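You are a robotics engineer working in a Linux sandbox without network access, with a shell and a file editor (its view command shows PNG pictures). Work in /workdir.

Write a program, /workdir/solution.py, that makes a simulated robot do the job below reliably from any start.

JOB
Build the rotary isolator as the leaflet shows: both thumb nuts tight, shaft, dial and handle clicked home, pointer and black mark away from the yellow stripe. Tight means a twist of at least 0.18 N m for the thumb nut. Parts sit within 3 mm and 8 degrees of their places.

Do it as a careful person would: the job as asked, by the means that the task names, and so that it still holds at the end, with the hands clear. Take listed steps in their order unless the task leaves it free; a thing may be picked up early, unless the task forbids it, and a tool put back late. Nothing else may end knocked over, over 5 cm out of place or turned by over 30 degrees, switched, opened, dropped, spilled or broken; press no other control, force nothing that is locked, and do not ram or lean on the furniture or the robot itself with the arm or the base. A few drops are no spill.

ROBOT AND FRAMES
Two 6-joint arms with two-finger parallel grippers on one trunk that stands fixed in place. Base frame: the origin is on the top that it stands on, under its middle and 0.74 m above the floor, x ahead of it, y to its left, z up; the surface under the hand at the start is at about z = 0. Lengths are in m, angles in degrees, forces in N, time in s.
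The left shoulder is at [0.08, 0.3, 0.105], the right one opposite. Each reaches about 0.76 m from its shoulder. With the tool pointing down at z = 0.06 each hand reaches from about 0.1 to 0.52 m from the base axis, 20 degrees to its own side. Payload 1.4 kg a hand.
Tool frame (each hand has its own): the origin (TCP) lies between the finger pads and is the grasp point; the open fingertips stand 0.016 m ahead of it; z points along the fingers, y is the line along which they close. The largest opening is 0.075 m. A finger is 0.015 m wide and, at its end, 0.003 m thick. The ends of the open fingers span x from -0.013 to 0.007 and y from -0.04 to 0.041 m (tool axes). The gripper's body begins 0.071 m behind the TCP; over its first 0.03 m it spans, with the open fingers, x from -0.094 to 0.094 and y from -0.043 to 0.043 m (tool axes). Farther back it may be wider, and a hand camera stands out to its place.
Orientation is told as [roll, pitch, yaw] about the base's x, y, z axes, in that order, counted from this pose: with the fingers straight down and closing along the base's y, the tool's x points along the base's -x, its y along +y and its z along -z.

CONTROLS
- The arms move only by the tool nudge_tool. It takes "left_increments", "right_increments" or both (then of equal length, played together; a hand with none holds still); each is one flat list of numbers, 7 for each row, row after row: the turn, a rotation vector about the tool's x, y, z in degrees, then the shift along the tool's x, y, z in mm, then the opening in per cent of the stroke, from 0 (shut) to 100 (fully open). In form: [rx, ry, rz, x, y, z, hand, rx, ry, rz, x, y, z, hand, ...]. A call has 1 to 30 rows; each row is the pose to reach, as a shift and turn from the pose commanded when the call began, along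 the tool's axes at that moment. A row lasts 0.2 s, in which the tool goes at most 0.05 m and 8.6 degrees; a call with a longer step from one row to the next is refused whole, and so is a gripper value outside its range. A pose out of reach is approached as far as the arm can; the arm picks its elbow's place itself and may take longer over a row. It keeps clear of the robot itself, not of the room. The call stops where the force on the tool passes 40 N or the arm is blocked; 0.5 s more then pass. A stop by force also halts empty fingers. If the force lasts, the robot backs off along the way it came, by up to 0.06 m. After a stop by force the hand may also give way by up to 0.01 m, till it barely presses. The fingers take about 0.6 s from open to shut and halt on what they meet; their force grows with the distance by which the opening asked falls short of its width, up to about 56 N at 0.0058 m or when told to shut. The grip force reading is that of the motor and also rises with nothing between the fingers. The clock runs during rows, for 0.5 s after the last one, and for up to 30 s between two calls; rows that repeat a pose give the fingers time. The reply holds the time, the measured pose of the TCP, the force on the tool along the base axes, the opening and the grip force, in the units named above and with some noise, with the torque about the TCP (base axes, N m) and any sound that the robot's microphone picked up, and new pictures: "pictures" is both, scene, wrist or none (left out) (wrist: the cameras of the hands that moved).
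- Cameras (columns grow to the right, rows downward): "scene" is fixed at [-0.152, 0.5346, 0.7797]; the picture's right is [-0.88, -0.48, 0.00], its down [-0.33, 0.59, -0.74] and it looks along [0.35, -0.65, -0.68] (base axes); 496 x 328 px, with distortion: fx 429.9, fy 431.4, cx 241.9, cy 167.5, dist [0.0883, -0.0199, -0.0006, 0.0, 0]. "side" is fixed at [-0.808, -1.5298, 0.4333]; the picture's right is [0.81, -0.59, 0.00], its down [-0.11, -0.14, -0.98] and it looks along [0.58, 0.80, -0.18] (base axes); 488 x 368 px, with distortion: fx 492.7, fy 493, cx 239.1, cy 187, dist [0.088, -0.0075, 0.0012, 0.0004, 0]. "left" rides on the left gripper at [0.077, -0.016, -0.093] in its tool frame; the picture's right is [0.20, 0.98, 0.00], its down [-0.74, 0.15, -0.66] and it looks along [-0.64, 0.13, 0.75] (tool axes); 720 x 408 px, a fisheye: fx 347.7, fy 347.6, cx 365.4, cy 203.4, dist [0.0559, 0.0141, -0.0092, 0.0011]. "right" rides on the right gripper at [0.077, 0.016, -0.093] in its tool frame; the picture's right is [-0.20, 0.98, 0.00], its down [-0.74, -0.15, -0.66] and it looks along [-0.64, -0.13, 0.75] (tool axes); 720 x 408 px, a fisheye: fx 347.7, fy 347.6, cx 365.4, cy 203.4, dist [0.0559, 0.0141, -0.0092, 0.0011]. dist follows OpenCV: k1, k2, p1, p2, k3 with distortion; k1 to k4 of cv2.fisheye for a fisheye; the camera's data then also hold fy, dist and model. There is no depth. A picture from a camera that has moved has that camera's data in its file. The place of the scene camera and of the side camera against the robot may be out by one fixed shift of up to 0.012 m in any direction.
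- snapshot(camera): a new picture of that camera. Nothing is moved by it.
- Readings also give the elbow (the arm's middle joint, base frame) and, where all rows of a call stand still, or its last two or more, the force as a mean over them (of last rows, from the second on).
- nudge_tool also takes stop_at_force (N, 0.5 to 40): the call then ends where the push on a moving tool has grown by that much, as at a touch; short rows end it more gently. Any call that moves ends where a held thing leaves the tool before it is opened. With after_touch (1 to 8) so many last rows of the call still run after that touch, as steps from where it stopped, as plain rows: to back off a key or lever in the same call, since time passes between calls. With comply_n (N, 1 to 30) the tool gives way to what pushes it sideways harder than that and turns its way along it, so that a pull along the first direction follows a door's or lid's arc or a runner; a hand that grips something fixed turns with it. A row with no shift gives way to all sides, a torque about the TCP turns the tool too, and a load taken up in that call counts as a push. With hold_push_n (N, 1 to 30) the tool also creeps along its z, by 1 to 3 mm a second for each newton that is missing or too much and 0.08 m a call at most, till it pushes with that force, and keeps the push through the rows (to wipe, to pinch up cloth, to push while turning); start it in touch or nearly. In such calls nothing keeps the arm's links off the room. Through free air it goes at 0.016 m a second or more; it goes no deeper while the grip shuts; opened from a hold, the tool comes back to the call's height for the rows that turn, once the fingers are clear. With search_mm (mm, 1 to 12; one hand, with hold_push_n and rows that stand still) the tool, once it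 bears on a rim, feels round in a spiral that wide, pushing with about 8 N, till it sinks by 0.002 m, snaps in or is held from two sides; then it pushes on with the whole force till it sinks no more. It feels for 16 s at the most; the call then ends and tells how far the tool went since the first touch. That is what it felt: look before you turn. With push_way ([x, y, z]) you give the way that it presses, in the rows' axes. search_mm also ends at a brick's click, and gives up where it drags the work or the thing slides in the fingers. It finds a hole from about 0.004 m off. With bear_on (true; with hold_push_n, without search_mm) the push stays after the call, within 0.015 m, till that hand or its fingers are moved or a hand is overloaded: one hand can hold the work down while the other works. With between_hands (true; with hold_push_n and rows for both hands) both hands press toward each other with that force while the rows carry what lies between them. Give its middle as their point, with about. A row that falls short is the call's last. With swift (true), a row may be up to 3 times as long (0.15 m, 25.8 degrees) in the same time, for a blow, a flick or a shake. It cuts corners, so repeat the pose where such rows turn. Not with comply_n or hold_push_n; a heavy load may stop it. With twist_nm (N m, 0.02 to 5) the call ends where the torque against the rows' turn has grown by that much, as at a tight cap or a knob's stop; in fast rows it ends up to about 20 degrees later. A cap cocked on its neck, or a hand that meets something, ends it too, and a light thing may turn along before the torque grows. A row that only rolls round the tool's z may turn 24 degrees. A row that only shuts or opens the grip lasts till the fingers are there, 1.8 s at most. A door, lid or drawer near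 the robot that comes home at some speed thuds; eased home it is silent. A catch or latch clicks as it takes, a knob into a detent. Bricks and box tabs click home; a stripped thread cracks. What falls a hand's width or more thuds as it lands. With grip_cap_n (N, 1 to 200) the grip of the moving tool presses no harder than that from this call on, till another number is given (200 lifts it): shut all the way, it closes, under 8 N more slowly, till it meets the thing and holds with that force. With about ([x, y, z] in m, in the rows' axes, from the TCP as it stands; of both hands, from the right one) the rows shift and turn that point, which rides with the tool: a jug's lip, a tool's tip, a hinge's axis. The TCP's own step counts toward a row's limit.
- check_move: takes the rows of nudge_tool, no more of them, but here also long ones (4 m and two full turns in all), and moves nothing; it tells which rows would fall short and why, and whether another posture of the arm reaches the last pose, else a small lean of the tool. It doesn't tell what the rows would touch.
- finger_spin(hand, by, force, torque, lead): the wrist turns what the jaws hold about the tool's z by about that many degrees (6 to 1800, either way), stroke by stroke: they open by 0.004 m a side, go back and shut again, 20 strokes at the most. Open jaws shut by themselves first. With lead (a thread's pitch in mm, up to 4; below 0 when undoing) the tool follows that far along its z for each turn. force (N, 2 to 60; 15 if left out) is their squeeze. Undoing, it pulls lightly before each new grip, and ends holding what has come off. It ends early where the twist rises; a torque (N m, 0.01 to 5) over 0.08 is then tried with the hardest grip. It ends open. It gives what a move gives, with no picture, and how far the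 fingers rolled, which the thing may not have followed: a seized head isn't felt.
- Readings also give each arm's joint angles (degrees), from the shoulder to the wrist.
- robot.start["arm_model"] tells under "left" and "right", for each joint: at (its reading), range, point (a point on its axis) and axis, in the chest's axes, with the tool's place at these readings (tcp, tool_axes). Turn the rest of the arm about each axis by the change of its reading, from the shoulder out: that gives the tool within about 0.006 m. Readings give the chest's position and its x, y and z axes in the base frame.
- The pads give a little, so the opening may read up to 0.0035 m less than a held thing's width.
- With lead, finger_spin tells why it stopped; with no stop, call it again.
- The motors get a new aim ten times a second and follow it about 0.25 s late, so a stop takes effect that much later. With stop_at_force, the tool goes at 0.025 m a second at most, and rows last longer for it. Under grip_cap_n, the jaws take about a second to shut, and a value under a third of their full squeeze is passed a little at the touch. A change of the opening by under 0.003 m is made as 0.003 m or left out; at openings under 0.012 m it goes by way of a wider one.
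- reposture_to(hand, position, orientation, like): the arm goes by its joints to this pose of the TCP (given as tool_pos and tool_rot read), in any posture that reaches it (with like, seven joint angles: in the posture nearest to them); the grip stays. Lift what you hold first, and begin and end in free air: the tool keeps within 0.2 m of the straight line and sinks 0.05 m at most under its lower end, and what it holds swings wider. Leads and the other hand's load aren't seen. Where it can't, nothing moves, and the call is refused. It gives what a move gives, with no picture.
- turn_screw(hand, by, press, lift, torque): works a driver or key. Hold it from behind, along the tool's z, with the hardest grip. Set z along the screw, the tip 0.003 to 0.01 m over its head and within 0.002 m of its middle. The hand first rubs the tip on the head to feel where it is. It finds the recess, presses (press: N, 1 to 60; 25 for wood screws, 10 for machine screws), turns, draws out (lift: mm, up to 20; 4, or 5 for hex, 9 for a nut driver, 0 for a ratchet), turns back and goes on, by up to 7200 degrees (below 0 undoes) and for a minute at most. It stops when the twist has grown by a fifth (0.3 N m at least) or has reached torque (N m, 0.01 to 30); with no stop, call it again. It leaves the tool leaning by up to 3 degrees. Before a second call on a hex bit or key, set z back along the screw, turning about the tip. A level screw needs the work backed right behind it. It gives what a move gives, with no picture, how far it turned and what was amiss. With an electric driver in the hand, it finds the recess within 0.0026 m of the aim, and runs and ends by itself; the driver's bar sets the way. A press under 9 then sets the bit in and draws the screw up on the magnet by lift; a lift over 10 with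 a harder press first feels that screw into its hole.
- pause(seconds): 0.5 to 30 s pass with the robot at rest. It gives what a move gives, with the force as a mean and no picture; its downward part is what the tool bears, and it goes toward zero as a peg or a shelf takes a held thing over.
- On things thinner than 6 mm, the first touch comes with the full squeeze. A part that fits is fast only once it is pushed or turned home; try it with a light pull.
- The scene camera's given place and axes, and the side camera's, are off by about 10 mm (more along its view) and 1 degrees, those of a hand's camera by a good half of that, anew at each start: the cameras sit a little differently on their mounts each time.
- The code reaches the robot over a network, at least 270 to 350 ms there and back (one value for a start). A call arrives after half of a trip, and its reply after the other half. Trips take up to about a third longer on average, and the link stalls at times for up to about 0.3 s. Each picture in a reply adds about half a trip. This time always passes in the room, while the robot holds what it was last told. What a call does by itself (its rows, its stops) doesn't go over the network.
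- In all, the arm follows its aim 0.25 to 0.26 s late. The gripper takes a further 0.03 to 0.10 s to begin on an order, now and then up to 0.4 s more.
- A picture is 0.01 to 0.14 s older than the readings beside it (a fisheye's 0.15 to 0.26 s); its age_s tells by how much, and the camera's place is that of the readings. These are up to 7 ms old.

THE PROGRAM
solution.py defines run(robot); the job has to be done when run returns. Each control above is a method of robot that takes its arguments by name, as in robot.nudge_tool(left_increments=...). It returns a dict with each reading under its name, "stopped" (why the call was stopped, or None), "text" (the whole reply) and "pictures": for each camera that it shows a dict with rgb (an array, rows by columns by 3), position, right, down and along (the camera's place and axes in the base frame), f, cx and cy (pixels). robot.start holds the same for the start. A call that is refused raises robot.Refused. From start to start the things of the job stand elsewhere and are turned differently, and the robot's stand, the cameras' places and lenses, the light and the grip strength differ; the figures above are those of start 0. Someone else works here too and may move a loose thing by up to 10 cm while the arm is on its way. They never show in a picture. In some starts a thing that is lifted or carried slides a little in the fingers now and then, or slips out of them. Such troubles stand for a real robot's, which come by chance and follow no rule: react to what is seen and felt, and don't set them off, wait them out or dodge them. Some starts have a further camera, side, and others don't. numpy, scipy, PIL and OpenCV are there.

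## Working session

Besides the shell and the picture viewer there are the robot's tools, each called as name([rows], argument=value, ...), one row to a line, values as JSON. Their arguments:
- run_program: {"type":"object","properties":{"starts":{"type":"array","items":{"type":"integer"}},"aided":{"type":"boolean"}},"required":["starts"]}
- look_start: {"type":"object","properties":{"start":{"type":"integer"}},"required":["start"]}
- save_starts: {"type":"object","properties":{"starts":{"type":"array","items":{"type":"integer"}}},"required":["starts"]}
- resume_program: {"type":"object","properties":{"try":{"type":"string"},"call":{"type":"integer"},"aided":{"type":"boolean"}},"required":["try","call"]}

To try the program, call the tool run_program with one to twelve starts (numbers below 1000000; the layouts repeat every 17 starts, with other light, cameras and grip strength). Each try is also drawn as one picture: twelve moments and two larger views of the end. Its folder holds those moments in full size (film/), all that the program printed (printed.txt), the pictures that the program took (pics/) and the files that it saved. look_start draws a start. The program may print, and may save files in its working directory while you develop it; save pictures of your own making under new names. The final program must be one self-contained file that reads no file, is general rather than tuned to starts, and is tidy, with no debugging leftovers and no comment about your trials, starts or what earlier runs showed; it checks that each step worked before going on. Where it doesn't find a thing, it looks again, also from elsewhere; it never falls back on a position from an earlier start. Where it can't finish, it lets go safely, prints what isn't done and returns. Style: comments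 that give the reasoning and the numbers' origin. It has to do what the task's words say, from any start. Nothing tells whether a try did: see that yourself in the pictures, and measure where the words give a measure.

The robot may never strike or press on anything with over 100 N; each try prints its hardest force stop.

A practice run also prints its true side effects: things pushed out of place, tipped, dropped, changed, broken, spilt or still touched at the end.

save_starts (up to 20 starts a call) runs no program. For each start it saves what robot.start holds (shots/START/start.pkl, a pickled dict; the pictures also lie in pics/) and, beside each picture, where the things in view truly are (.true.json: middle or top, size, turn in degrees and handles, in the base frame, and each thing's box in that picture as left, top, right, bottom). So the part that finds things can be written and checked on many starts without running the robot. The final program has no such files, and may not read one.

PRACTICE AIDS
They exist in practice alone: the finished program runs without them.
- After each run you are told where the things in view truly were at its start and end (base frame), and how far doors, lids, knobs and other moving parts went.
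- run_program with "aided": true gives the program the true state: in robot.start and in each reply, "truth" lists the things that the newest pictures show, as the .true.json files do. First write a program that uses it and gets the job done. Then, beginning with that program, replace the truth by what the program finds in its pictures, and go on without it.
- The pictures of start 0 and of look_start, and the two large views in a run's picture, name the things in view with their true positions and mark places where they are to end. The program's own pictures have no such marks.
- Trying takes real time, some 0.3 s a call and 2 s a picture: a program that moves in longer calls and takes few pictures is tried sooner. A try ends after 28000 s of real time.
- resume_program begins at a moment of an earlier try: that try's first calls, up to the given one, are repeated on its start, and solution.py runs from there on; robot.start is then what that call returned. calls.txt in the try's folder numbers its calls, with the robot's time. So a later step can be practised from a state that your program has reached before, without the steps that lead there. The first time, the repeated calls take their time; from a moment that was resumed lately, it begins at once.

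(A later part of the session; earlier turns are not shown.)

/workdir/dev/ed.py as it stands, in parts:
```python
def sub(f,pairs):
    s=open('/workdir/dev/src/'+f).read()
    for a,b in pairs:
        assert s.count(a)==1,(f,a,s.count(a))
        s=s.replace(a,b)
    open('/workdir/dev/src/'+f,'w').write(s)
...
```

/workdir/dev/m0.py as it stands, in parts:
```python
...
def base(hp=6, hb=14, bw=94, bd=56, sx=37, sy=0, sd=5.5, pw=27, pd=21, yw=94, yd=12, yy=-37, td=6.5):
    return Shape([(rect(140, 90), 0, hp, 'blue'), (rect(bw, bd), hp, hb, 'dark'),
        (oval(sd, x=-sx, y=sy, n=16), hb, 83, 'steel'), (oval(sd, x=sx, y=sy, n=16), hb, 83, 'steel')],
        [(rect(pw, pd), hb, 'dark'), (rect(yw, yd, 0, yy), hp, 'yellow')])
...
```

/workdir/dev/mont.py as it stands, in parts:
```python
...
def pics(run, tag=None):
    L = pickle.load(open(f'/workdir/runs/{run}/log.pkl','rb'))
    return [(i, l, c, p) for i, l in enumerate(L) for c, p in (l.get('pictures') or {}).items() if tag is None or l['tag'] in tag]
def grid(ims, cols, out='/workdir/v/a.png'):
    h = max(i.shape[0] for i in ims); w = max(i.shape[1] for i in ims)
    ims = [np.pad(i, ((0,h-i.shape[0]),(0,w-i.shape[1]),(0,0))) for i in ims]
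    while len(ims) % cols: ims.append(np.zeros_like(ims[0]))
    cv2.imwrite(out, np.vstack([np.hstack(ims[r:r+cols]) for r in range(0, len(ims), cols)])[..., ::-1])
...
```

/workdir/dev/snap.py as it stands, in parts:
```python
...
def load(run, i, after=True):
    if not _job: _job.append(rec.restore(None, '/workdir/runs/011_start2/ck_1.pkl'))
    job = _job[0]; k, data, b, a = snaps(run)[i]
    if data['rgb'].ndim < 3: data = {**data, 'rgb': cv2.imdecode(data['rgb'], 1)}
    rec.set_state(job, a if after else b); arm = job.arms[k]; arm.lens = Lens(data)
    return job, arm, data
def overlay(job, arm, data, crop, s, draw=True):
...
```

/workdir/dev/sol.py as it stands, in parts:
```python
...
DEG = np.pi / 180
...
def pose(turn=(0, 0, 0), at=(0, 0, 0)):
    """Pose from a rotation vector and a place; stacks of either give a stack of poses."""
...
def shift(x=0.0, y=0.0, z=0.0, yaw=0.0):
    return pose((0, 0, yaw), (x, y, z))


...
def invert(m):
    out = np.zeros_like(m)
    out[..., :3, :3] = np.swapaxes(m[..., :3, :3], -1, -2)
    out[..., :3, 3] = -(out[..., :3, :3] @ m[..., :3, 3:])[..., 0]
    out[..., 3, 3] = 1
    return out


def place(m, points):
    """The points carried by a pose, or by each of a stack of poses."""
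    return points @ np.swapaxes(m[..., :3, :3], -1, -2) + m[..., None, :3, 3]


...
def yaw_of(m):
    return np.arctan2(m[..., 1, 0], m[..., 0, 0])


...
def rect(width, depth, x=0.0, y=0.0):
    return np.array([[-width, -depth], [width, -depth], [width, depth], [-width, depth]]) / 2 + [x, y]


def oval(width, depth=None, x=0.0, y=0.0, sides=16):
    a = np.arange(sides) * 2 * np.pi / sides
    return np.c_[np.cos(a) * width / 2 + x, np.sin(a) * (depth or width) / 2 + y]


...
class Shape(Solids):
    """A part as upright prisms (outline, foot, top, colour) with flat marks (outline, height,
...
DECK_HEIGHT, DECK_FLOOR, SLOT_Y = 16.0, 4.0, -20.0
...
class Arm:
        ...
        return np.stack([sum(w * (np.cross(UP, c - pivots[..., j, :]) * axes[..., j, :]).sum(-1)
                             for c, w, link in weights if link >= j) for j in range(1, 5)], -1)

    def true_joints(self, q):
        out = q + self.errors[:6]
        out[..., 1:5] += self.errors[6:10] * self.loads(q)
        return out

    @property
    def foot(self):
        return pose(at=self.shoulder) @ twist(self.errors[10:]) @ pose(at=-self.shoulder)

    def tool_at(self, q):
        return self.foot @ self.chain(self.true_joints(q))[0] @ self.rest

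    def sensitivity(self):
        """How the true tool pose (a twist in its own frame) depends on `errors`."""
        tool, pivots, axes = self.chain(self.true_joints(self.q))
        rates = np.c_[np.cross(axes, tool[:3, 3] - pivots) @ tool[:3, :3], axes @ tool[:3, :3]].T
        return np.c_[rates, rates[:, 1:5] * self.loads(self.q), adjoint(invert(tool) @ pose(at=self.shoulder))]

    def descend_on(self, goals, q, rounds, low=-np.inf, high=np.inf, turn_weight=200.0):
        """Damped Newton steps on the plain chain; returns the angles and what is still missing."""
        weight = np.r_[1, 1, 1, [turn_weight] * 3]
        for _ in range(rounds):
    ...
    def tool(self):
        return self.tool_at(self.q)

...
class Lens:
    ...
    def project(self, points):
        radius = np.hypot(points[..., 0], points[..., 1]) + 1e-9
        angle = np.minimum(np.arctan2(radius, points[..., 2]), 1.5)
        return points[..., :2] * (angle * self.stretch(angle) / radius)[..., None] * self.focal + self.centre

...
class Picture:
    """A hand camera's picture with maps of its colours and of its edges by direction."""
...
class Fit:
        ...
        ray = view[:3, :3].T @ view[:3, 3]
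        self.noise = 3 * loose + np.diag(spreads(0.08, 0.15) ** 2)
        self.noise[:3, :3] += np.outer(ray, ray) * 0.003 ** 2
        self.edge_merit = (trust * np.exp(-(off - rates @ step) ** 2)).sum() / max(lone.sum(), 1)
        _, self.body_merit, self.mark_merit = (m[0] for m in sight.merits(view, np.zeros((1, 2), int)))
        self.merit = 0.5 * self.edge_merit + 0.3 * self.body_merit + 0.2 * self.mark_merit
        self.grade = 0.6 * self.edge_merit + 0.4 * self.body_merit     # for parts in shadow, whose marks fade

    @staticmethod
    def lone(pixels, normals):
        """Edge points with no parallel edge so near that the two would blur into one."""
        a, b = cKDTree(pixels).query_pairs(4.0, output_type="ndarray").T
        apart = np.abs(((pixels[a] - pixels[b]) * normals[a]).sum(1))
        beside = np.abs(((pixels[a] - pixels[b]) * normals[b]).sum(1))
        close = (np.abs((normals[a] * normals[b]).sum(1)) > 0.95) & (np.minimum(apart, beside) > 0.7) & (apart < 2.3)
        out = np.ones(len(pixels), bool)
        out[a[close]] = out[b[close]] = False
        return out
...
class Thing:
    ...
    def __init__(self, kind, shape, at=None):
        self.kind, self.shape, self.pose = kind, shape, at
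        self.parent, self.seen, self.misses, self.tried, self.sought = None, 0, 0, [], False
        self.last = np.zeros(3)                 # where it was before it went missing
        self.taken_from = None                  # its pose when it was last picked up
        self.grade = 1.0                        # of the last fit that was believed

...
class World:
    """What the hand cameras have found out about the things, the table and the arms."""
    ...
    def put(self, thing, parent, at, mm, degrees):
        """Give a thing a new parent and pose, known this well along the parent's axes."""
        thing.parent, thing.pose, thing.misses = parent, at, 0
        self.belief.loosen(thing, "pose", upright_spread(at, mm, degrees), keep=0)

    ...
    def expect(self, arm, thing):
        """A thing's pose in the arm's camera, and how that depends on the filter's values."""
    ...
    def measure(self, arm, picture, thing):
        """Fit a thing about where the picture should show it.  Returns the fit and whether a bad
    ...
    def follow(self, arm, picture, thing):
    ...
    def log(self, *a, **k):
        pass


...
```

```bash
cd /workdir/dev; grep -n "bridge\|SLOT" src/b_shapes.py; sed -n '/^class Shape/,/^def /p' src/b_shapes.py | head -110; cat t44.py; cat drive.py
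```

```text
138:DECK_HEIGHT, DECK_FLOOR, SLOT_Y = 16.0, 4.0, -20.0
150:                 + frame_walls(40, 13.5, 1.5, SLOT_Y, DECK_FLOOR, DECK_FLOOR + 3, colour),
152:                 + [(rect(7, 9, s * 24.5, SLOT_Y), DECK_FLOOR, "copper") for s in (-1, 1)],
174:    "bridge": Shape([(rect(36, 8.9), 0, 8.9, "copper")],
class Shape(Solids):
    """A part as upright prisms (outline, foot, top, colour) with flat marks (outline, height,
    colour) on their upper faces; a mark without colour is a hole.  It is sampled into edge
    points, which a pose is fitted to, and into coloured skin points, which tell parts apart."""

    def __init__(self, prisms, marks=(), step=2.5, holes_below=()):
        super().__init__([raised(outline, foot, top) for outline, foot, top, _ in prisms])
        self.sample_edges(prisms, marks, holes_below, step)
        self.sample_skin(prisms, marks, holes_below, step)
        _, one_per_cell = np.unique((self.points / 4).round(), axis=0, return_index=True)
        self.hull_points = self.points[one_per_cell]
        self.top = self.corners[:, 2].max()
        wider = (self.corners[:, None, :2] + oval(16, sides=8)).reshape(-1, 2)
        wider = wider[ConvexHull(wider).vertices]
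        self.ring = raised(np.vstack([along(a, b, 4) for a, b in zip(wider, np.roll(wider, 1, 0))]), 0)

    def sample_edges(self, prisms, marks, holes_below, step):
        lines = []                                  # from, to, the normals of the two faces
        for outline, foot, top, _ in prisms:
            low, high, normals = raised(outline, foot), raised(outline, top), outward(outline)
            for i in range(len(outline)):
                lines += [(high[i - 1], high[i], UP, normals[i - 1]),
                          (low[i - 1], low[i], -UP, normals[i - 1]),
                          (low[i], high[i], normals[i - 1], normals[i])]
        for outline, z, side in [m[:2] + (UP,) for m in marks] + [h + (-UP,) for h in holes_below]:
            ring = raised(outline, z)
            lines += [(ring[i - 1], ring[i], side, side) for i in range(len(ring))]
        rows = [(p, (b - a) / norm(b - a), n1, n2) for a, b, n1, n2 in lines for p in along(a, b, step)]
        points, ways, n1, n2 = map(np.array, zip(*rows))
        # An edge of a prism is none of the part where a neighbour covers it or carries its face on.
        one, other, both = (self.distance(points + 0.1 * v) < 0 for v in (n1 - n2, n2 - n1, n1 + n2))
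        keep = ~((one != other) & ~both | one & other & both) | (n1 == n2).all(1)
        self.points, self.ways, self.faces = points[keep], ways[keep], (n1[keep], n2[keep])
        self.rounded = ((n1 * n2).sum(1) > 0.8)[keep] & (np.abs(self.ways[:, 2]) > 0.5)

    def sample_skin(self, prisms, marks, holes_below, step):
        def fill(outline, z, pitch, margin):
            low, high = outline.min(0), outline.max(0)
            xs, ys = (along(low[k:k + 1], high[k:k + 1], pitch)[:, 0] for k in (0, 1))
            grid = raised(np.array(list(itertools.product(xs, ys))), z)
            return grid[inset(outline, grid) > margin]

        patches = []                                # points, normal, colour, whether it is a mark
        for outline, foot, top, colour in prisms:
            patches += [(fill(outline, top, 2 * step, 0.7), UP, colour, False),
                        (fill(outline, foot, 2 * step, 0.7), -UP, colour, False)]
            heights = along(np.array([foot]), np.array([top]), 2 * step)[:, 0]
            for i, normal in enumerate(outward(outline)):
                side = along(outline[i], outline[(i + 1) % len(outline)], 2 * step)
                patches.append((raised(side, *heights), normal, colour, False))
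        rows = []
        for points, normal, colour, _ in patches:
            bare = self.distance(points + 0.1 * normal) > 0
            for outline, z, *_ in list(marks) + list(holes_below):
                bare &= (points[:, 2] != z) | (inset(outline, points) < -0.7)
            rows += [(p, normal, colour, False) for p in points[bare]]
        for outline, z, colour in marks:
            if colour:
                pitch = max(1.5, np.ptp(outline, axis=0).prod() ** 0.5 / 4)
                rows += [(p, UP, colour, True) for p in fill(outline, z, pitch, 0.6)]
        self.skin, self.skin_normals, self.skin_colours, self.marked = map(np.array, zip(*rows))

    def edges_seen_from(self, eye):
        """Edge points in view; the seams of a rounded side count only as its outline."""
        one, other = (((eye - self.points) * n).sum(1) > 0 for n in self.faces)
        index = np.flatnonzero(np.where(self.rounded, one != other, one | other))
        return index[~self.hides(eye, self.points[index])]

    def skin_seen_from(self, eye):
        sight = eye - self.skin
        index = np.flatnonzero((sight * self.skin_normals).sum(1) > 0.3 * norm(sight))
        return index[~self.hides(eye, self.skin[index])]


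# Each part's origin is the middle of its foot; its -y side faces the yellow stripe when it is
# built in.  The sizes were measured in close pictures of the parts.
STUD_X, STUD_TOP, BLOCK_TOP = 38.0, 83.0, 16.0
DECK_HEIGHT, DECK_FLOOR, SLOT_Y = 16.0, 4.0, -20.0


def frame_walls(width, depth, wall, y, foot, top, colour):
import snap, glob, re, sys, pickle
from sol import *
for d in sorted(sum((glob.glob(f'/workdir/runs/{p}*') for p in sys.argv[1:]), [])):
    run = d.split('/')[-1]
    try: lines = open(d + '/dev.txt').read().split('\n')
    except Exception: continue
    pic = None; out = []; sinks = []; k = None; key = ''
    for l in lines:
        if l.startswith('PIC'): pic = int(l.split()[1])
        if l.startswith('fetch  bridge (('): key = ','.join(l.split('((')[1].split(', ')[1:3])
        if l.startswith('sink'): sinks.append([np.array(v.split(), float) for v in re.findall(r'\[(.*?)\]', l)])
        if l.startswith('  bridge'): k = re.search(r'k=(\S+)', l).group(1)
        if l.startswith('slot') or l.startswith('fitted') and out:
            job, arm, data = snap.load(run, pic)
            b = arm.held if l.startswith('slot') else held
            held = b; T = invert(job.base.world) @ b.world; z = T[2, 3] - 19; z = (z + 5) % 16 - 5
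            roll = np.degrees(np.arcsin(T[1, 2]))
            if l.startswith('slot'): out.append(f'({T[0,3]:.1f} {T[1,3]+20.5:.1f} {z:.1f} f{sinks[-1][1][2]:.0f}' + (f' r{roll:.0f}' if abs(roll) > 4 else '') + ')')
            else: print(run[1:3], run[9:], key, ' '.join(out), f'-> {T[0,3]:.1f} {T[1,3]+20.5:.1f} {z:.1f} k={k}', l.split()[1]); out = []
"""development driver: optional resume from a checkpoint, optional last step"""
import json, traceback, resource, time, rec
from sol import *
def run(robot):
    cfg = json.load(open('/workdir/dev/cfg.json')); R = rec.Rec(robot); rec.record_snaps(); t0 = time.time()
    job = None
    if cfg.get('raw'):
        import raw; return getattr(raw, cfg['raw'])(robot)
    try:
        if cfg.get('ck'):
            job = rec.restore(R, '/workdir/runs/' + cfg['ck']); job.__class__ = Job
            for new, old in zip(leaflet_steps(), job.steps): old.__dict__.update({k: v for k, v in new.__dict__.items() if k != 'thing'})
            for t in job.things: t.shape = SHAPES[t.kind]
        else:
            job = Job(R); job.persist('survey', job.explore); job.done = 0; rec.checkpoint(job, 'e')
            if job.missing() or job.leaflet is None: print('missing', [t.kind for t in job.missing()], job.leaflet is None)
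        if cfg.get('exp'):
            import exps; getattr(exps, cfg['exp'])(job, R)
        else:
            for step in job.steps[job.done:cfg.get('until', 99)]:
                job.persist(step.kind, lambda: job.carry_out(step)); job.done += 1; rec.checkpoint(job, f'{job.done}')
    except Trouble as e: print('STOP', e)
    except Exception: print(traceback.format_exc()[-700:])
    try:
        if job and not cfg.get('exp'): job.wind_up()
    except Exception: print(traceback.format_exc()[-700:])
    R.save(); print('done', getattr(job, 'done', None), 'cpu', round(time.process_time()), 'wall', round(time.time() - t0), 'MB', resource.getrusage(0).ru_maxrss >> 10)
```

```bash
cd /workdir/dev; python t44.py 039 2>&1 | cut -c1-230 | head -60; cat t45.py t46.py | head -60
```

```text
39 32 270,30 (-0.1 -1.6 0.4 f4) -> -0.0 -0.4 -0.4 k=0.90 True
39 32 90,10 (-0.3 0.6 -0.1 f6) -> -0.7 0.2 -0.3 k=0.96 True
39 32 90,0 (-1.4 -0.5 1.0 f4) -> -2.1 -0.1 -0.3 k=0.98 True
39 46 90,30 (0.7 0.5 1.5 f12) -> -0.1 -0.2 0.1 k=0.94 True
39 46 90,0 (0.4 0.1 -0.9 f5) -> 0.1 -0.5 -0.4 k=0.98 True
39 46 90,0 (1.5 1.1 1.0 f10) -> 1.3 -0.7 0.4 k=0.97 True
39 48 90,30 (-0.8 -0.1 4.0 f12) (0.4 -0.2 4.1 f3) (-0.2 -0.4 4.2 f11) (-0.6 -0.4 4.2 f11) (-1.0 -0.4 4.0 f3) (-0.9 -0.4 4.0 f2) (-0.8 -0.3 3.9 f15) (0.3 -0.2 3.9 f4) (0.5 -0.4 3.9 f2) (-0.4 -0.6 4.5 f7) (-1.3 -0.3 3.9 f4) (-0.2 -0
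39 48 270,0 (-2.1 1.0 2.8 f10) (0.5 -0.3 1.9 f8) -> 0.2 -0.9 -0.6 k=0.96 True
39 48 270,10 (0.8 -2.2 1.8 f11) (0.3 0.1 0.6 f4) -> -0.1 -1.1 0.3 k=0.98 True
39 58 90,30 (0.2 -1.5 -0.1 f2) -> 0.2 -1.1 -0.7 k=0.94 True
39 58 90,0 (-0.4 0.3 -0.0 f6) -> -0.5 0.1 -0.2 k=0.98 True
39 58 90,0 (-0.9 0.5 0.2 f7) -> -0.5 0.0 -0.2 k=0.96 True
39 59 90,30 (-0.6 1.4 3.2 f11) (-0.9 2.7 3.1 f9) (-0.1 -1.6 0.1 f5) -> -0.1 -0.8 -0.6 k=0.97 True
39 59 90,0 (0.9 -2.0 1.5 f8) -> 0.5 1.3 3.5 k=0.28 True
39 59 90,0 (0.5 -11.1 2.3 f8) (-0.3 -9.1 5.5 f12) (-0.1 -9.4 4.4 f17) (0.3 -8.6 0.6 f8) -> -0.0 -0.2 -0.3 k=0.97 True
39 60 270,30 (0.3 0.9 1.2 f6) -> 0.8 -0.7 -0.5 k=0.94 True
39 60 90,10 (-0.1 0.1 0.4 f8) -> -0.2 -0.3 -0.1 k=0.99 True
39 60 90,0 (-0.8 -1.0 -0.2 f3) -> -0.4 -0.2 0.6 k=0.05 True
39 61 90,-30 (-0.3 0.1 6.7 f8) (0.1 0.5 7.6 f6) (-0.7 3.5 -0.8 f9 r-18) -> -0.6 -0.0 -0.9 k=0.93 True
39 61 270,0 (-0.7 1.7 1.0 f1) -> -0.5 0.0 -0.3 k=0.97 True
39 61 90,0 (1.3 -2.8 -0.2 f3) -> 0.4 1.4 3.2 k=0.30 True
39 62 90,30 (-1.1 -0.8 0.3 f2) -> -0.9 -0.3 -0.5 k=0.97 True
39 62 90,10 (-0.3 0.2 0.1 f1) -> -0.4 0.4 -0.6 k=0.97 True
39 62 270,0 (-0.3 0.9 -1.5 f2) -> -0.5 -0.7 -0.7 k=0.98 True
39 64 90,30 (-0.4 -0.1 0.0 f4) -> -0.4 0.5 -0.7 k=0.93 True
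39 64 90,0 (-0.4 1.1 0.4 f5) -> -0.4 -0.4 -0.7 k=0.98 True
39 64 270,0 (-0.7 1.0 0.4 f2) -> -0.5 -0.0 -0.3 k=0.97 True
39 69 90,30 (-1.0 -0.6 0.2 f8) -> -1.0 0.2 -0.0 k=0.90 True
39 69 90,0 (-0.4 -2.6 1.8 f6) (0.4 1.4 -0.2 f2) -> -0.1 0.2 -0.2 k=0.98 True
39 69 90,0 (0.5 -1.1 1.3 f9) -> 0.0 -0.1 0.2 k=0.06 True
39 70 90,30 (1.2 -3.0 0.6 f3) -> 1.1 -0.5 -0.6 k=0.89 True
39 70 90,0 (-0.9 -0.3 1.0 f9) -> -0.5 -0.3 -0.5 k=0.96 True
39 70 90,0 (-1.4 1.0 1.3 f6) -> -1.1 0.0 0.5 k=0.96 True
import snap, mont, sys
ims=[]
for a in sys.argv[1:]:
    run,n=a.split(':'); pics=[]; pic=None; last=None
    for l in open(f'/workdir/runs/{run}/dev.txt'):
        if l.startswith('PIC'): pic=int(l.split()[1])
        if l.startswith('slot'): last=pic
        if l.startswith('fitted') and last: pics.append(last); last=None
    p=pics[int(n)]
    for i in (p-1,p,p+1,p+2):
        job,arm,data=snap.load(run,i)
        b=min((t for t in job.found() if t.kind=='bridge' and t.parent is not None), key=lambda t:-t.world[2,3])
        u,v=(arm.lens.size-1-arm.lens.project(job.expect(arm,b)[0][:3,3][None])[0]).astype(int).clip((70,60),(650,378))
        ims.append(snap.overlay(job,arm,data,(u-70,v-60,u+70,v+30),2.7,False))
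mont.grid(ims,4)
import snap, mont, sys, cv2
ims=[]
for a in sys.argv[1:]:
    run,n=a.split(':'); pics=[]; pic=None; last=None
    for l in open(f'/workdir/runs/{run}/dev.txt'):
        if l.startswith('PIC'): pic=int(l.split()[1])
        if l.startswith('slot'): last=pic
        if l.startswith('fitted') and last: pics.append(last); last=None
    job,arm,data=snap.load(run,pics[int(n)])
    u,v=(arm.lens.size-1-arm.lens.project(job.expect(arm,arm.held)[0][:3,3][None])[0]).astype(int).clip((70,60),(650,378))
    im=snap.overlay(job,arm,data,(u-62,v-40,u+62,v+26),4,False); cv2.putText(im,a,(5,18),0,.6,(255,255,0),2); ims.append(im)
mont.grid(ims,3)
```

```bash
cd /workdir/dev; sed -n '/def things_gap/,/def route/p' src/f_moves.py; sed -n '/    def step/,/def rest/p' src/f_moves.py; sed -n 136,180p src/b_shapes.py; cat snap.py ed.py; sed -n '/^def restore/,/^def /p' rec.py
```

```text
    def things_gap(self, tools, opening, ignore=(), load=None):
        """Gap of the gripper, and of its load (shape, pose in hand), to the things."""
        gap = np.full(len(tools), FAR)
        for thing in self.found():
            if thing not in ignore and not isinstance(thing.parent, Arm):
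                at = thing.world
                gap = np.minimum(gap, self.hand_gap(invert(tools) @ at, thing.shape, opening))
                if load is not None:
                    gap = np.minimum(gap, self.part_gap(invert(at) @ tools @ load[1], load[0], thing.shape))
        return gap

    def gap(self, arm, q):
        """Gap of the arm as it is, with what it holds, to everything."""
        if len(q) > LOT:
            return in_lots(lambda some: self.gap(arm, some), q)
        load = arm.held and (arm.held.shape, arm.held.pose)
        tools, lowest = arm.tool_at(q), hand_points(arm.opening)
        if load:
            lowest = np.vstack([lowest, place(load[1], load[0].corners)])
        return np.min([self.room_gap(arm, q, arm.opening, load), self.things_gap(tools, arm.opening, (), load),
                       place(tools, lowest)[..., 2].min(1)], axis=0)

    def route(self, arm, goal, margin=14.0, search=0):
    def step(self, arm, path, look=False, still=0, **options):
        """Run a path, with a picture at its end if asked; that has to wait for the arm to rest."""
        if not arm.play(path, max(still, 2 * look), look, **options):
            raise Trouble(f"the {arm.side} arm was stopped: {arm.reply['stopped']}")
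        if "out of reach" in arm.reply["text"] and norm((arm.read - arm.chain(path[-1])[0])[:3, 3]) > 5:
            raise Trouble(f"the {arm.side} arm falls short of its aim")
        if look:
            return self.take_in(arm, arm.reply["pictures"][arm.side])

    def look(self, arm):
        return self.step(arm, arm.q[None], look=True)

    def rest(self, arm):
# built in.  The sizes were measured in close pictures of the parts.
STUD_X, STUD_TOP, BLOCK_TOP = 38.0, 83.0, 16.0
DECK_HEIGHT, DECK_FLOOR, SLOT_Y = 16.0, 4.0, -20.0


def frame_walls(width, depth, wall, y, foot, top, colour):
    return ([(rect(width, wall, 0, y + s * (depth - wall) / 2), foot, top, colour) for s in (-1, 1)]
            + [(rect(wall, depth - 2 * wall, s * (width - wall) / 2, y), foot, top, colour) for s in (-1, 1)])


def deck_shape(colour):
    blocks = [(rect(19, 56, s * 37.5), DECK_FLOOR, DECK_HEIGHT, colour) for s in (-1, 1)]
    holes = [oval(7.1, x=-STUD_X), oval(7.1, x=STUD_X), oval(12)]
    return Shape([(rect(94, 56), 0, DECK_FLOOR, colour)] + blocks
                 + frame_walls(40, 13.5, 1.5, SLOT_Y, DECK_FLOOR, DECK_FLOOR + 3, colour),
                 [(holes[0], DECK_HEIGHT, None), (holes[1], DECK_HEIGHT, None), (holes[2], DECK_FLOOR, None)]
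                 + [(rect(7, 9, s * 24.5, SLOT_Y), DECK_FLOOR, "copper") for s in (-1, 1)],
                 holes_below=[(h, 0) for h in holes])


def plate_shape():
    holes = [oval(6.9, x=-STUD_X), oval(6.9, x=STUD_X), oval(11.8)]
    ribs = [(rect(44, 4, 0, s * 26), 5, 13, "white") for s in (-1, 1)]
    return Shape([(rect(94, 56), 0, 5, "white")] + ribs + frame_walls(30, 30, 2.5, 0, 5, 9.7, "white"),
                 [(h, 5, None) for h in holes], holes_below=[(h, 0) for h in holes])


SHAPES = {
    "base": Shape([(rect(140, 90), 0, 6, "blue"), (rect(94, 56), 6, BLOCK_TOP, "black")]
                  + [(oval(5.4, x=s * STUD_X), BLOCK_TOP, STUD_TOP, "steel") for s in (-1, 1)],
                  [(rect(26.8, 20.8), BLOCK_TOP, "black"), (rect(95, 10, 0, -37.2), 6, "yellow")], step=3),
    "shaft": Shape([(rect(26, 20), 0, 6, "white"), (rect(7.6, 7.6), 6, 93.6, "steel")], step=2),
    "brown deck": deck_shape("brown"),
    "black deck": deck_shape("black"),
    "grey deck": deck_shape("grey"),
    "cam": Shape([(oval(19, 26, sides=28), 0, 11, "white")],
                 [(rect(8.4, 8.4), 11, None)] + [(rect(4, 5, 0, s * 9.4), 11, "red") for s in (-1, 1)],
                 step=1.3, holes_below=[(rect(8.4, 8.4), 0)]),
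    "bridge": Shape([(rect(36, 8.9), 0, 8.9, "copper")],
                    [(oval(6, x=s * 13.4, sides=10), 8.9, "rivet") for s in (-1, 1)], step=1.3),
    "end plate": plate_shape(),
    "nut": Shape([(oval(26, sides=12), 3, 13, "black"), (oval(12, sides=12), 0, 3, "brass")],
                 [(oval(6.5), 13, None)], step=1.3),
    "dial": Shape([(rect(56, 56), 15.5, 24, "orange"), (rect(24, 24), 0, 15.5, "orange")],
                  [(oval(12), 24, None), (rect(8, 8, 0, 24), 24, "ink")], step=2),
"""snap.py RUN i,j,.. [crop x0,y0,x1,y1 (upright)] [scale] [n = no overlay]: pictures with the filter's outlines"""
import sys, pickle, glob, rec, mont, sol
from sol import *
_c = {}
def snaps(run):
    if run not in _c:
        _c.clear(); out = []; f = open(f'/workdir/runs/{run}/snaps.pkl', 'rb')
        while True:
            try: out.append(pickle.load(f))
            except EOFError: break
        _c[run] = out[0] if isinstance(out[0], list) else out
    return _c[run]
_job = []
def load(run, i, after=True):
    if not _job: _job.append(rec.restore(None, '/workdir/runs/011_start2/ck_1.pkl'))
    job = _job[0]; k, data, b, a = snaps(run)[i]
    if data['rgb'].ndim < 3: data = {**data, 'rgb': cv2.imdecode(data['rgb'], 1)}
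    rec.set_state(job, a if after else b); arm = job.arms[k]; arm.lens = Lens(data)
    return job, arm, data
def overlay(job, arm, data, crop, s, draw=True):
    x0, y0, x1, y1 = crop; im = cv2.resize(data['rgb'][::-1, ::-1][y0:y1, x0:x1], None, fx=s, fy=s, interpolation=cv2.INTER_CUBIC)
    class P: lens = arm.lens
    for t in job.found() if draw else []:
        view = job.expect(arm, t)[0]
        if view[2, 3] < 0: continue
        sight = Sight(P, t.shape, view, job.cover(arm, t), most=5000)
        if len(sight.edges):
            for u, v in ((arm.lens.size - 1 - sight.outline(view)[1] - [x0, y0] + .5) * s - .5):
                cv2.circle(im, (int(u * 8), int(v * 8)), 7, (255, 0, 255) if t.parent is arm else (0, 255, 255) if t.parent else (255, 255, 0), -1, cv2.LINE_AA, 3)
    return im
if __name__ == '__main__':
    a = sys.argv; crop = tuple(map(int, a[3].split(','))) if len(a) > 3 else (0, 0, 720, 408); s = float(a[4]) if len(a) > 4 else 1
    ims = [overlay(*load(a[1], int(i)), crop, s, len(a) < 6) for i in a[2].split(',')]
    mont.grid(ims, max(1, min(len(ims), 1500 // ims[0].shape[1]))); print(len(snaps(a[1])))
def sub(f,pairs):
    s=open('/workdir/dev/src/'+f).read()
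    for a,b in pairs:
        assert s.count(a)==1,(f,a,s.count(a))
        s=s.replace(a,b)
    open('/workdir/dev/src/'+f,'w').write(s)
def cut(f,a,b,new):
    s=open('/workdir/dev/src/'+f).read(); i=s.index(a); j=s.index(b,i) if b else len(s)
    open('/workdir/dev/src/'+f,'w').write(s[:i]+new+s[j:])
def restore(R, path):
    n, job = pickle.load(open(path, 'rb')); job.robot = R
    if R is not None: R.base_calls = n
    for t in job.things: t.__dict__.setdefault('tried', []); t.__dict__.setdefault('sought', False); t.__dict__.setdefault('grade', 1.0); t.__dict__.setdefault('taken_from', t.pose)
    for a in job.arms: a.robot = R; a.heard = ''; a.__dict__.setdefault('sure_looks', 8); a.__dict__.setdefault('force_looked', a.force); a.__dict__.setdefault('tries', 0); a.__dict__.setdefault('grip', None)
    return job
# ---- state snapshots at each picture
SNAPS = []
ARM_KEYS = 'q errors rest mount opening width q_looked finger_fits'.split()
def state(job):
```

```bash
cd /workdir/dev; cp -r src src_039; cat > e1.py <<'EOF'
from ed import *
sub('b_shapes.py', [
('DECK_HEIGHT, DECK_FLOOR, SLOT_Y = 16.0, 4.0, -20.0\n', '''DECK_HEIGHT, DECK_FLOOR, SLOT_Y, RIM, BRIDGE_SIDE = 16.0, 4.0, -20.0, 3.0, 8.9


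def rolled(angle):
    """Pose of a bridge that has rolled about its length, against one upright on the same floor."""
    half = BRIDGE_SIDE / 2
    return shift(z=half * (abs(np.cos(angle)) + abs(np.sin(angle)))) @ pose((angle, 0, 0)) @ shift(z=-half)
'''),
('DECK_FLOOR, DECK_FLOOR + 3, colour', 'DECK_FLOOR, DECK_FLOOR + RIM, colour'),
('''Shape([(rect(36, 8.9), 0, 8.9, "copper")],
                    [(oval(6, x=s * 13.4, sides=10), 8.9, "rivet")''', '''Shape([(rect(36, BRIDGE_SIDE), 0, BRIDGE_SIDE, "copper")],
                    [(oval(6, x=s * 13.4, sides=10), BRIDGE_SIDE, "rivet")'''),
])
sub('e_world.py', [
('''        self.taken_from = None                  # its pose when it was last picked up
''', '''        self.taken_from = self.left_at = None   # its pose when it was last picked up, and let go
'''),
('''    @property
    def middle(self):
''', '''    @property
    def roll(self):
        """How far a bridge lies rolled over; less than 12 degrees is an error of sight."""
        angle = np.arctan2(self.pose[2, 1], self.pose[2, 2])
        return angle * (self.kind == "bridge" and abs(angle) > 12 * DEG)

    @property
    def middle(self):
'''),
('''    @staticmethod
    def better_turn(''', '''    def allow_for_roll(self, arm, picture, thing):
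        """A bridge that fell may lie on a side, and one let go on its slot's rim may lean there.
        Its rivets tell; where they don't show, it has rolled away from the camera.  Returns
        whether it is found to lie otherwise than was thought."""
        was, in_slot = thing.pose, thing.parent is self.base
        stand = thing.left_at if in_slot else shift(*thing.middle[:2], yaw=yaw_of(was))

        def state(bonus=0.0):
            fit = self.measure(arm, picture, thing)[0]
            merit = fit.grade + 0.5 * (fit.mark_merit if fit.sight.shows_marks else 0.55) if fit and fit.merit else 0
            return bonus + merit, thing.pose, self.belief.covariance.copy()

        states = [state(bonus=0.08)]
        for angle in np.arange(-90, 91, 22.5 if in_slot else 90) * DEG:
            if abs(angle - np.arctan2(was[2, 1], was[2, 2])) > 15 * DEG and 0.08 < states[0][0] < 1.2:
                self.put(thing, thing.parent, stand @ rolled(angle), (1.2, 1.2, 0.4), (3 * in_slot + 0.1, 0.1, 2))
                states.append(state(-0.04 * abs(angle)))
        self.log("rolls", None, None, [s[0] for s in states])
        _, thing.pose, self.belief.covariance = max(states, key=lambda s: s[0])
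        if thing.pose is not was:
            self.follow(arm, picture, thing)
            return True
        return False

    @staticmethod
    def better_turn('''),
])
EOF
python e1.py; bash build.sh
cat > t47.py <<'EOF'
import snap, glob, re, sys, time
from sol import *
import sol
LOG=[]
sol.World.log = lambda self,*a,**k: LOG.append(a)
for d in sorted(sum((glob.glob(f'/workdir/runs/{p}*') for p in sys.argv[1:]), [])):
    run = d.split('/')[-1]
    try: lines = open(d + '/dev.txt').read().split('\n')
    except Exception: continue
    pic = None; slot=None; out=[]
    for l in lines:
        if l.startswith('PIC'): pic = int(l.split()[1])
        if l.startswith('slot'): slot=pic
        if l.startswith('fitted') and slot:
            job, arm, data = snap.load(run, slot); b = arm.held; slot=None
            job, arm, data = snap.load(run, pic)
            z = b.pose[2,3]; z = round((z-19)/16)*16+19
            b.left_at = shift(0,-20.5,z, yaw=np.pi*round(yaw_of(b.pose)/np.pi))
            job.fits={}; LOG.clear(); ch = job.allow_for_roll(arm, Picture(data), b)
            s=[a for a in LOG if a[0]=='rolls'][0][3]
            out.append(f'{s[0]:.2f}' + (f'/{max(s[1:]):.2f}' if len(s)>1 else '') + (f' ROLL {b.roll/DEG*np.cos(yaw_of(b.pose)):.0f} {np.round(s,2)}' if ch else ''))
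    print(run[1:3], run[9:], ' | '.join(out))
EOF
python t47.py 039 037
```

```text
37 32 1.37 | 1.41 | 1.36
37 35 1.35 | 1.37 | 1.35
37 36 1.33 | 1.37 | 1.32
37 43 1.33 | 1.41 | 1.36
37 46 1.38 | 1.36
37 48 1.34
37 49 1.36 | 1.40 | 1.33
37 50 1.35 | 1.36 | 1.36
37 51 1.33 | 1.42 | 0.74/1.08 ROLL -60 [0.74 0.99 1.03 0.74 0.74 1.03 1.06 1.08 0.98]
37 55 1.34 | 1.37 | 0.87/1.12 ROLL -46 [0.87 0.87 1.03 0.77 0.79 0.93 1.12 1.07 0.95]
37 56 1.34 | 1.39 | 1.42
37 57 1.38 | 1.34 | 1.37
39 32 1.41 | 1.40 | 1.33
39 46 1.37 | 1.38 | 1.33
39 48 1.34 | 1.37 | 1.29
39 58 1.40 | 1.36 | 1.37
39 59 1.41 | 0.81/1.14 ROLL -69 [0.81 0.93 0.59 0.66 0.78 0.92 1.06 1.14 1.09] | 1.40
39 60 1.35 | 1.39 | 0.72/1.10 ROLL -62 [0.72 0.86 1.03 0.79 0.79 0.97 1.07 1.1  0.97]
39 61 1.25 | 1.37 | 0.84/1.13 ROLL -61 [0.84 0.82 0.99 0.8  0.78 0.91 1.1  1.13 0.91]
39 62 1.43 | 1.42 | 1.38
39 64 1.36 | 1.40 | 1.34
39 69 1.36 | 1.37 | 0.69/1.05 ROLL 72 [0.69 0.98 1.05 0.72 0.75 0.95 1.03 1.03 1.03]
39 70 1.34 | 1.35 | 1.35
```

```bash
cd /workdir/dev; cat > t48.py <<'EOF'
import snap, mont, sys
from sol import *
ims=[]
for a in sys.argv[1:]:
    run,n=a.split(':'); pic=None; slot=None; pics=[]
    for l in open(f'/workdir/runs/{run}/dev.txt'):
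        if l.startswith('PIC'): pic=int(l.split()[1])
        if l.startswith('slot'): slot=pic
        if l.startswith('fitted') and slot: pics.append((slot,pic)); slot=None
    slot,pic=pics[int(n)]
    job, arm, data = snap.load(run, slot); b = arm.held
    job, arm, data = snap.load(run, pic); z = b.pose[2,3]; z = round((z-19)/16)*16+19
    stand = shift(0,-20.5,z); P=Picture(data)
    print(a, 'camera', (invert(job.base.world)@arm.tool@arm.mount)[:3,3].round())
    u,v=(arm.lens.size-1-arm.lens.project(job.expect(arm,b)[0][:3,3][None])[0]).astype(int).clip((70,60),(650,378))
    ims.append(snap.overlay(job,arm,data,(u-50,v-35,u+50,v+25),5,False))
    for ang in np.arange(-90,91,22.5):
        job.put(b, job.base, stand@rolled(ang*DEG), (1.2,1.2,0.4),(3.1,.1,2)); f=job.measure(arm,P,b)[0]
        T=invert(job.base.world)@arm.tool@arm.mount@f.view
        print(f'  {ang:5.0f} {f.sight.shows_marks:d} e{f.edge_merit:.2f} b{f.body_merit:.2f} k{f.mark_merit:.2f} roll {np.degrees(np.arctan2(T[2,1],T[2,2])):.0f}', (place(T,b.shape.middle[None])[0]-[0,-20.5,z]).round(1))
mont.grid(ims,3)
EOF
python t48.py 039_start69:2 039_start60:2 039_start59:1
```

```text
039_start69:2 camera [ -17. -111.  195.]
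    -90 0 e0.80 b0.84 k0.67 roll -80 [-0.4 -0.6  5.2]
    -68 0 e0.69 b0.97 k0.77 roll -62 [-0.5 -0.6  6.2]
    -45 0 e0.67 b0.95 k0.76 roll -50 [0.7 0.4 5.9]
    -22 1 e0.52 b0.81 k0.67 roll -26 [0.2 1.9 5.6]
      0 1 e0.65 b0.80 k0.06 roll 10 [-0.4 -0.2  4.6]
     22 1 e0.57 b0.97 k0.07 roll 28 [-0.4 -0.3  5.8]
     45 1 e0.56 b0.93 k0.07 roll 39 [ 0.8 -0.1  6.7]
     68 1 e0.61 b0.62 k0.95 roll 73 [-0.5 -5.4  4.9]
     90 1 e0.78 b0.88 k0.44 roll 100 [-0.3  0.1  4. ]
039_start60:2 camera [ -20. -106.  196.]
    -90 0 e0.65 b0.91 k0.73 roll -85 [-0.3 -0.4  5.2]
    -68 0 e0.79 b0.98 k0.78 roll -62 [-0.3 -0.3  7. ]
    -45 0 e0.72 b0.98 k0.78 roll -53 [-0.4  0.8  6. ]
    -22 1 e0.53 b0.86 k0.60 roll -24 [-0.4  2.6  5.2]
      0 1 e0.56 b0.90 k0.05 roll 6 [-0.3  0.   4.7]
     22 1 e0.64 b0.99 k0.05 roll 25 [-0.3  0.6  5.7]
     45 1 e0.66 b0.98 k0.05 roll 36 [-0.3 -0.   7.3]
     68 1 e0.57 b0.67 k0.94 roll 71 [-1.3 -5.   5.1]
     90 1 e0.63 b0.97 k0.32 roll 95 [-0.3  0.5  3.9]
039_start59:1 camera [ -27. -109.  210.]
    -90 0 e0.87 b0.88 k0.71 roll -86 [0.4 0.4 4.4]
    -68 0 e0.86 b0.98 k0.79 roll -71 [0.5 0.8 5.3]
    -45 0 e0.74 b0.95 k0.76 roll -56 [0.3 1.3 5.5]
    -22 1 e0.52 b0.83 k0.59 roll -24 [0.5 2.6 5.7]
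      0 1 e0.73 b0.86 k0.04 roll 5 [0.4 0.5 4.2]
     22 1 e0.63 b0.98 k0.04 roll 20 [0.5 0.7 5.7]
     45 1 e0.48 b0.96 k0.05 roll 40 [0.1 1.3 6.5]
     68 1 e0.33 b0.89 k0.16 roll 67 [0.5 1.1 5.6]
     90 1 e0.83 b0.91 k0.26 roll 95 [0.5 0.8 3.8]
```

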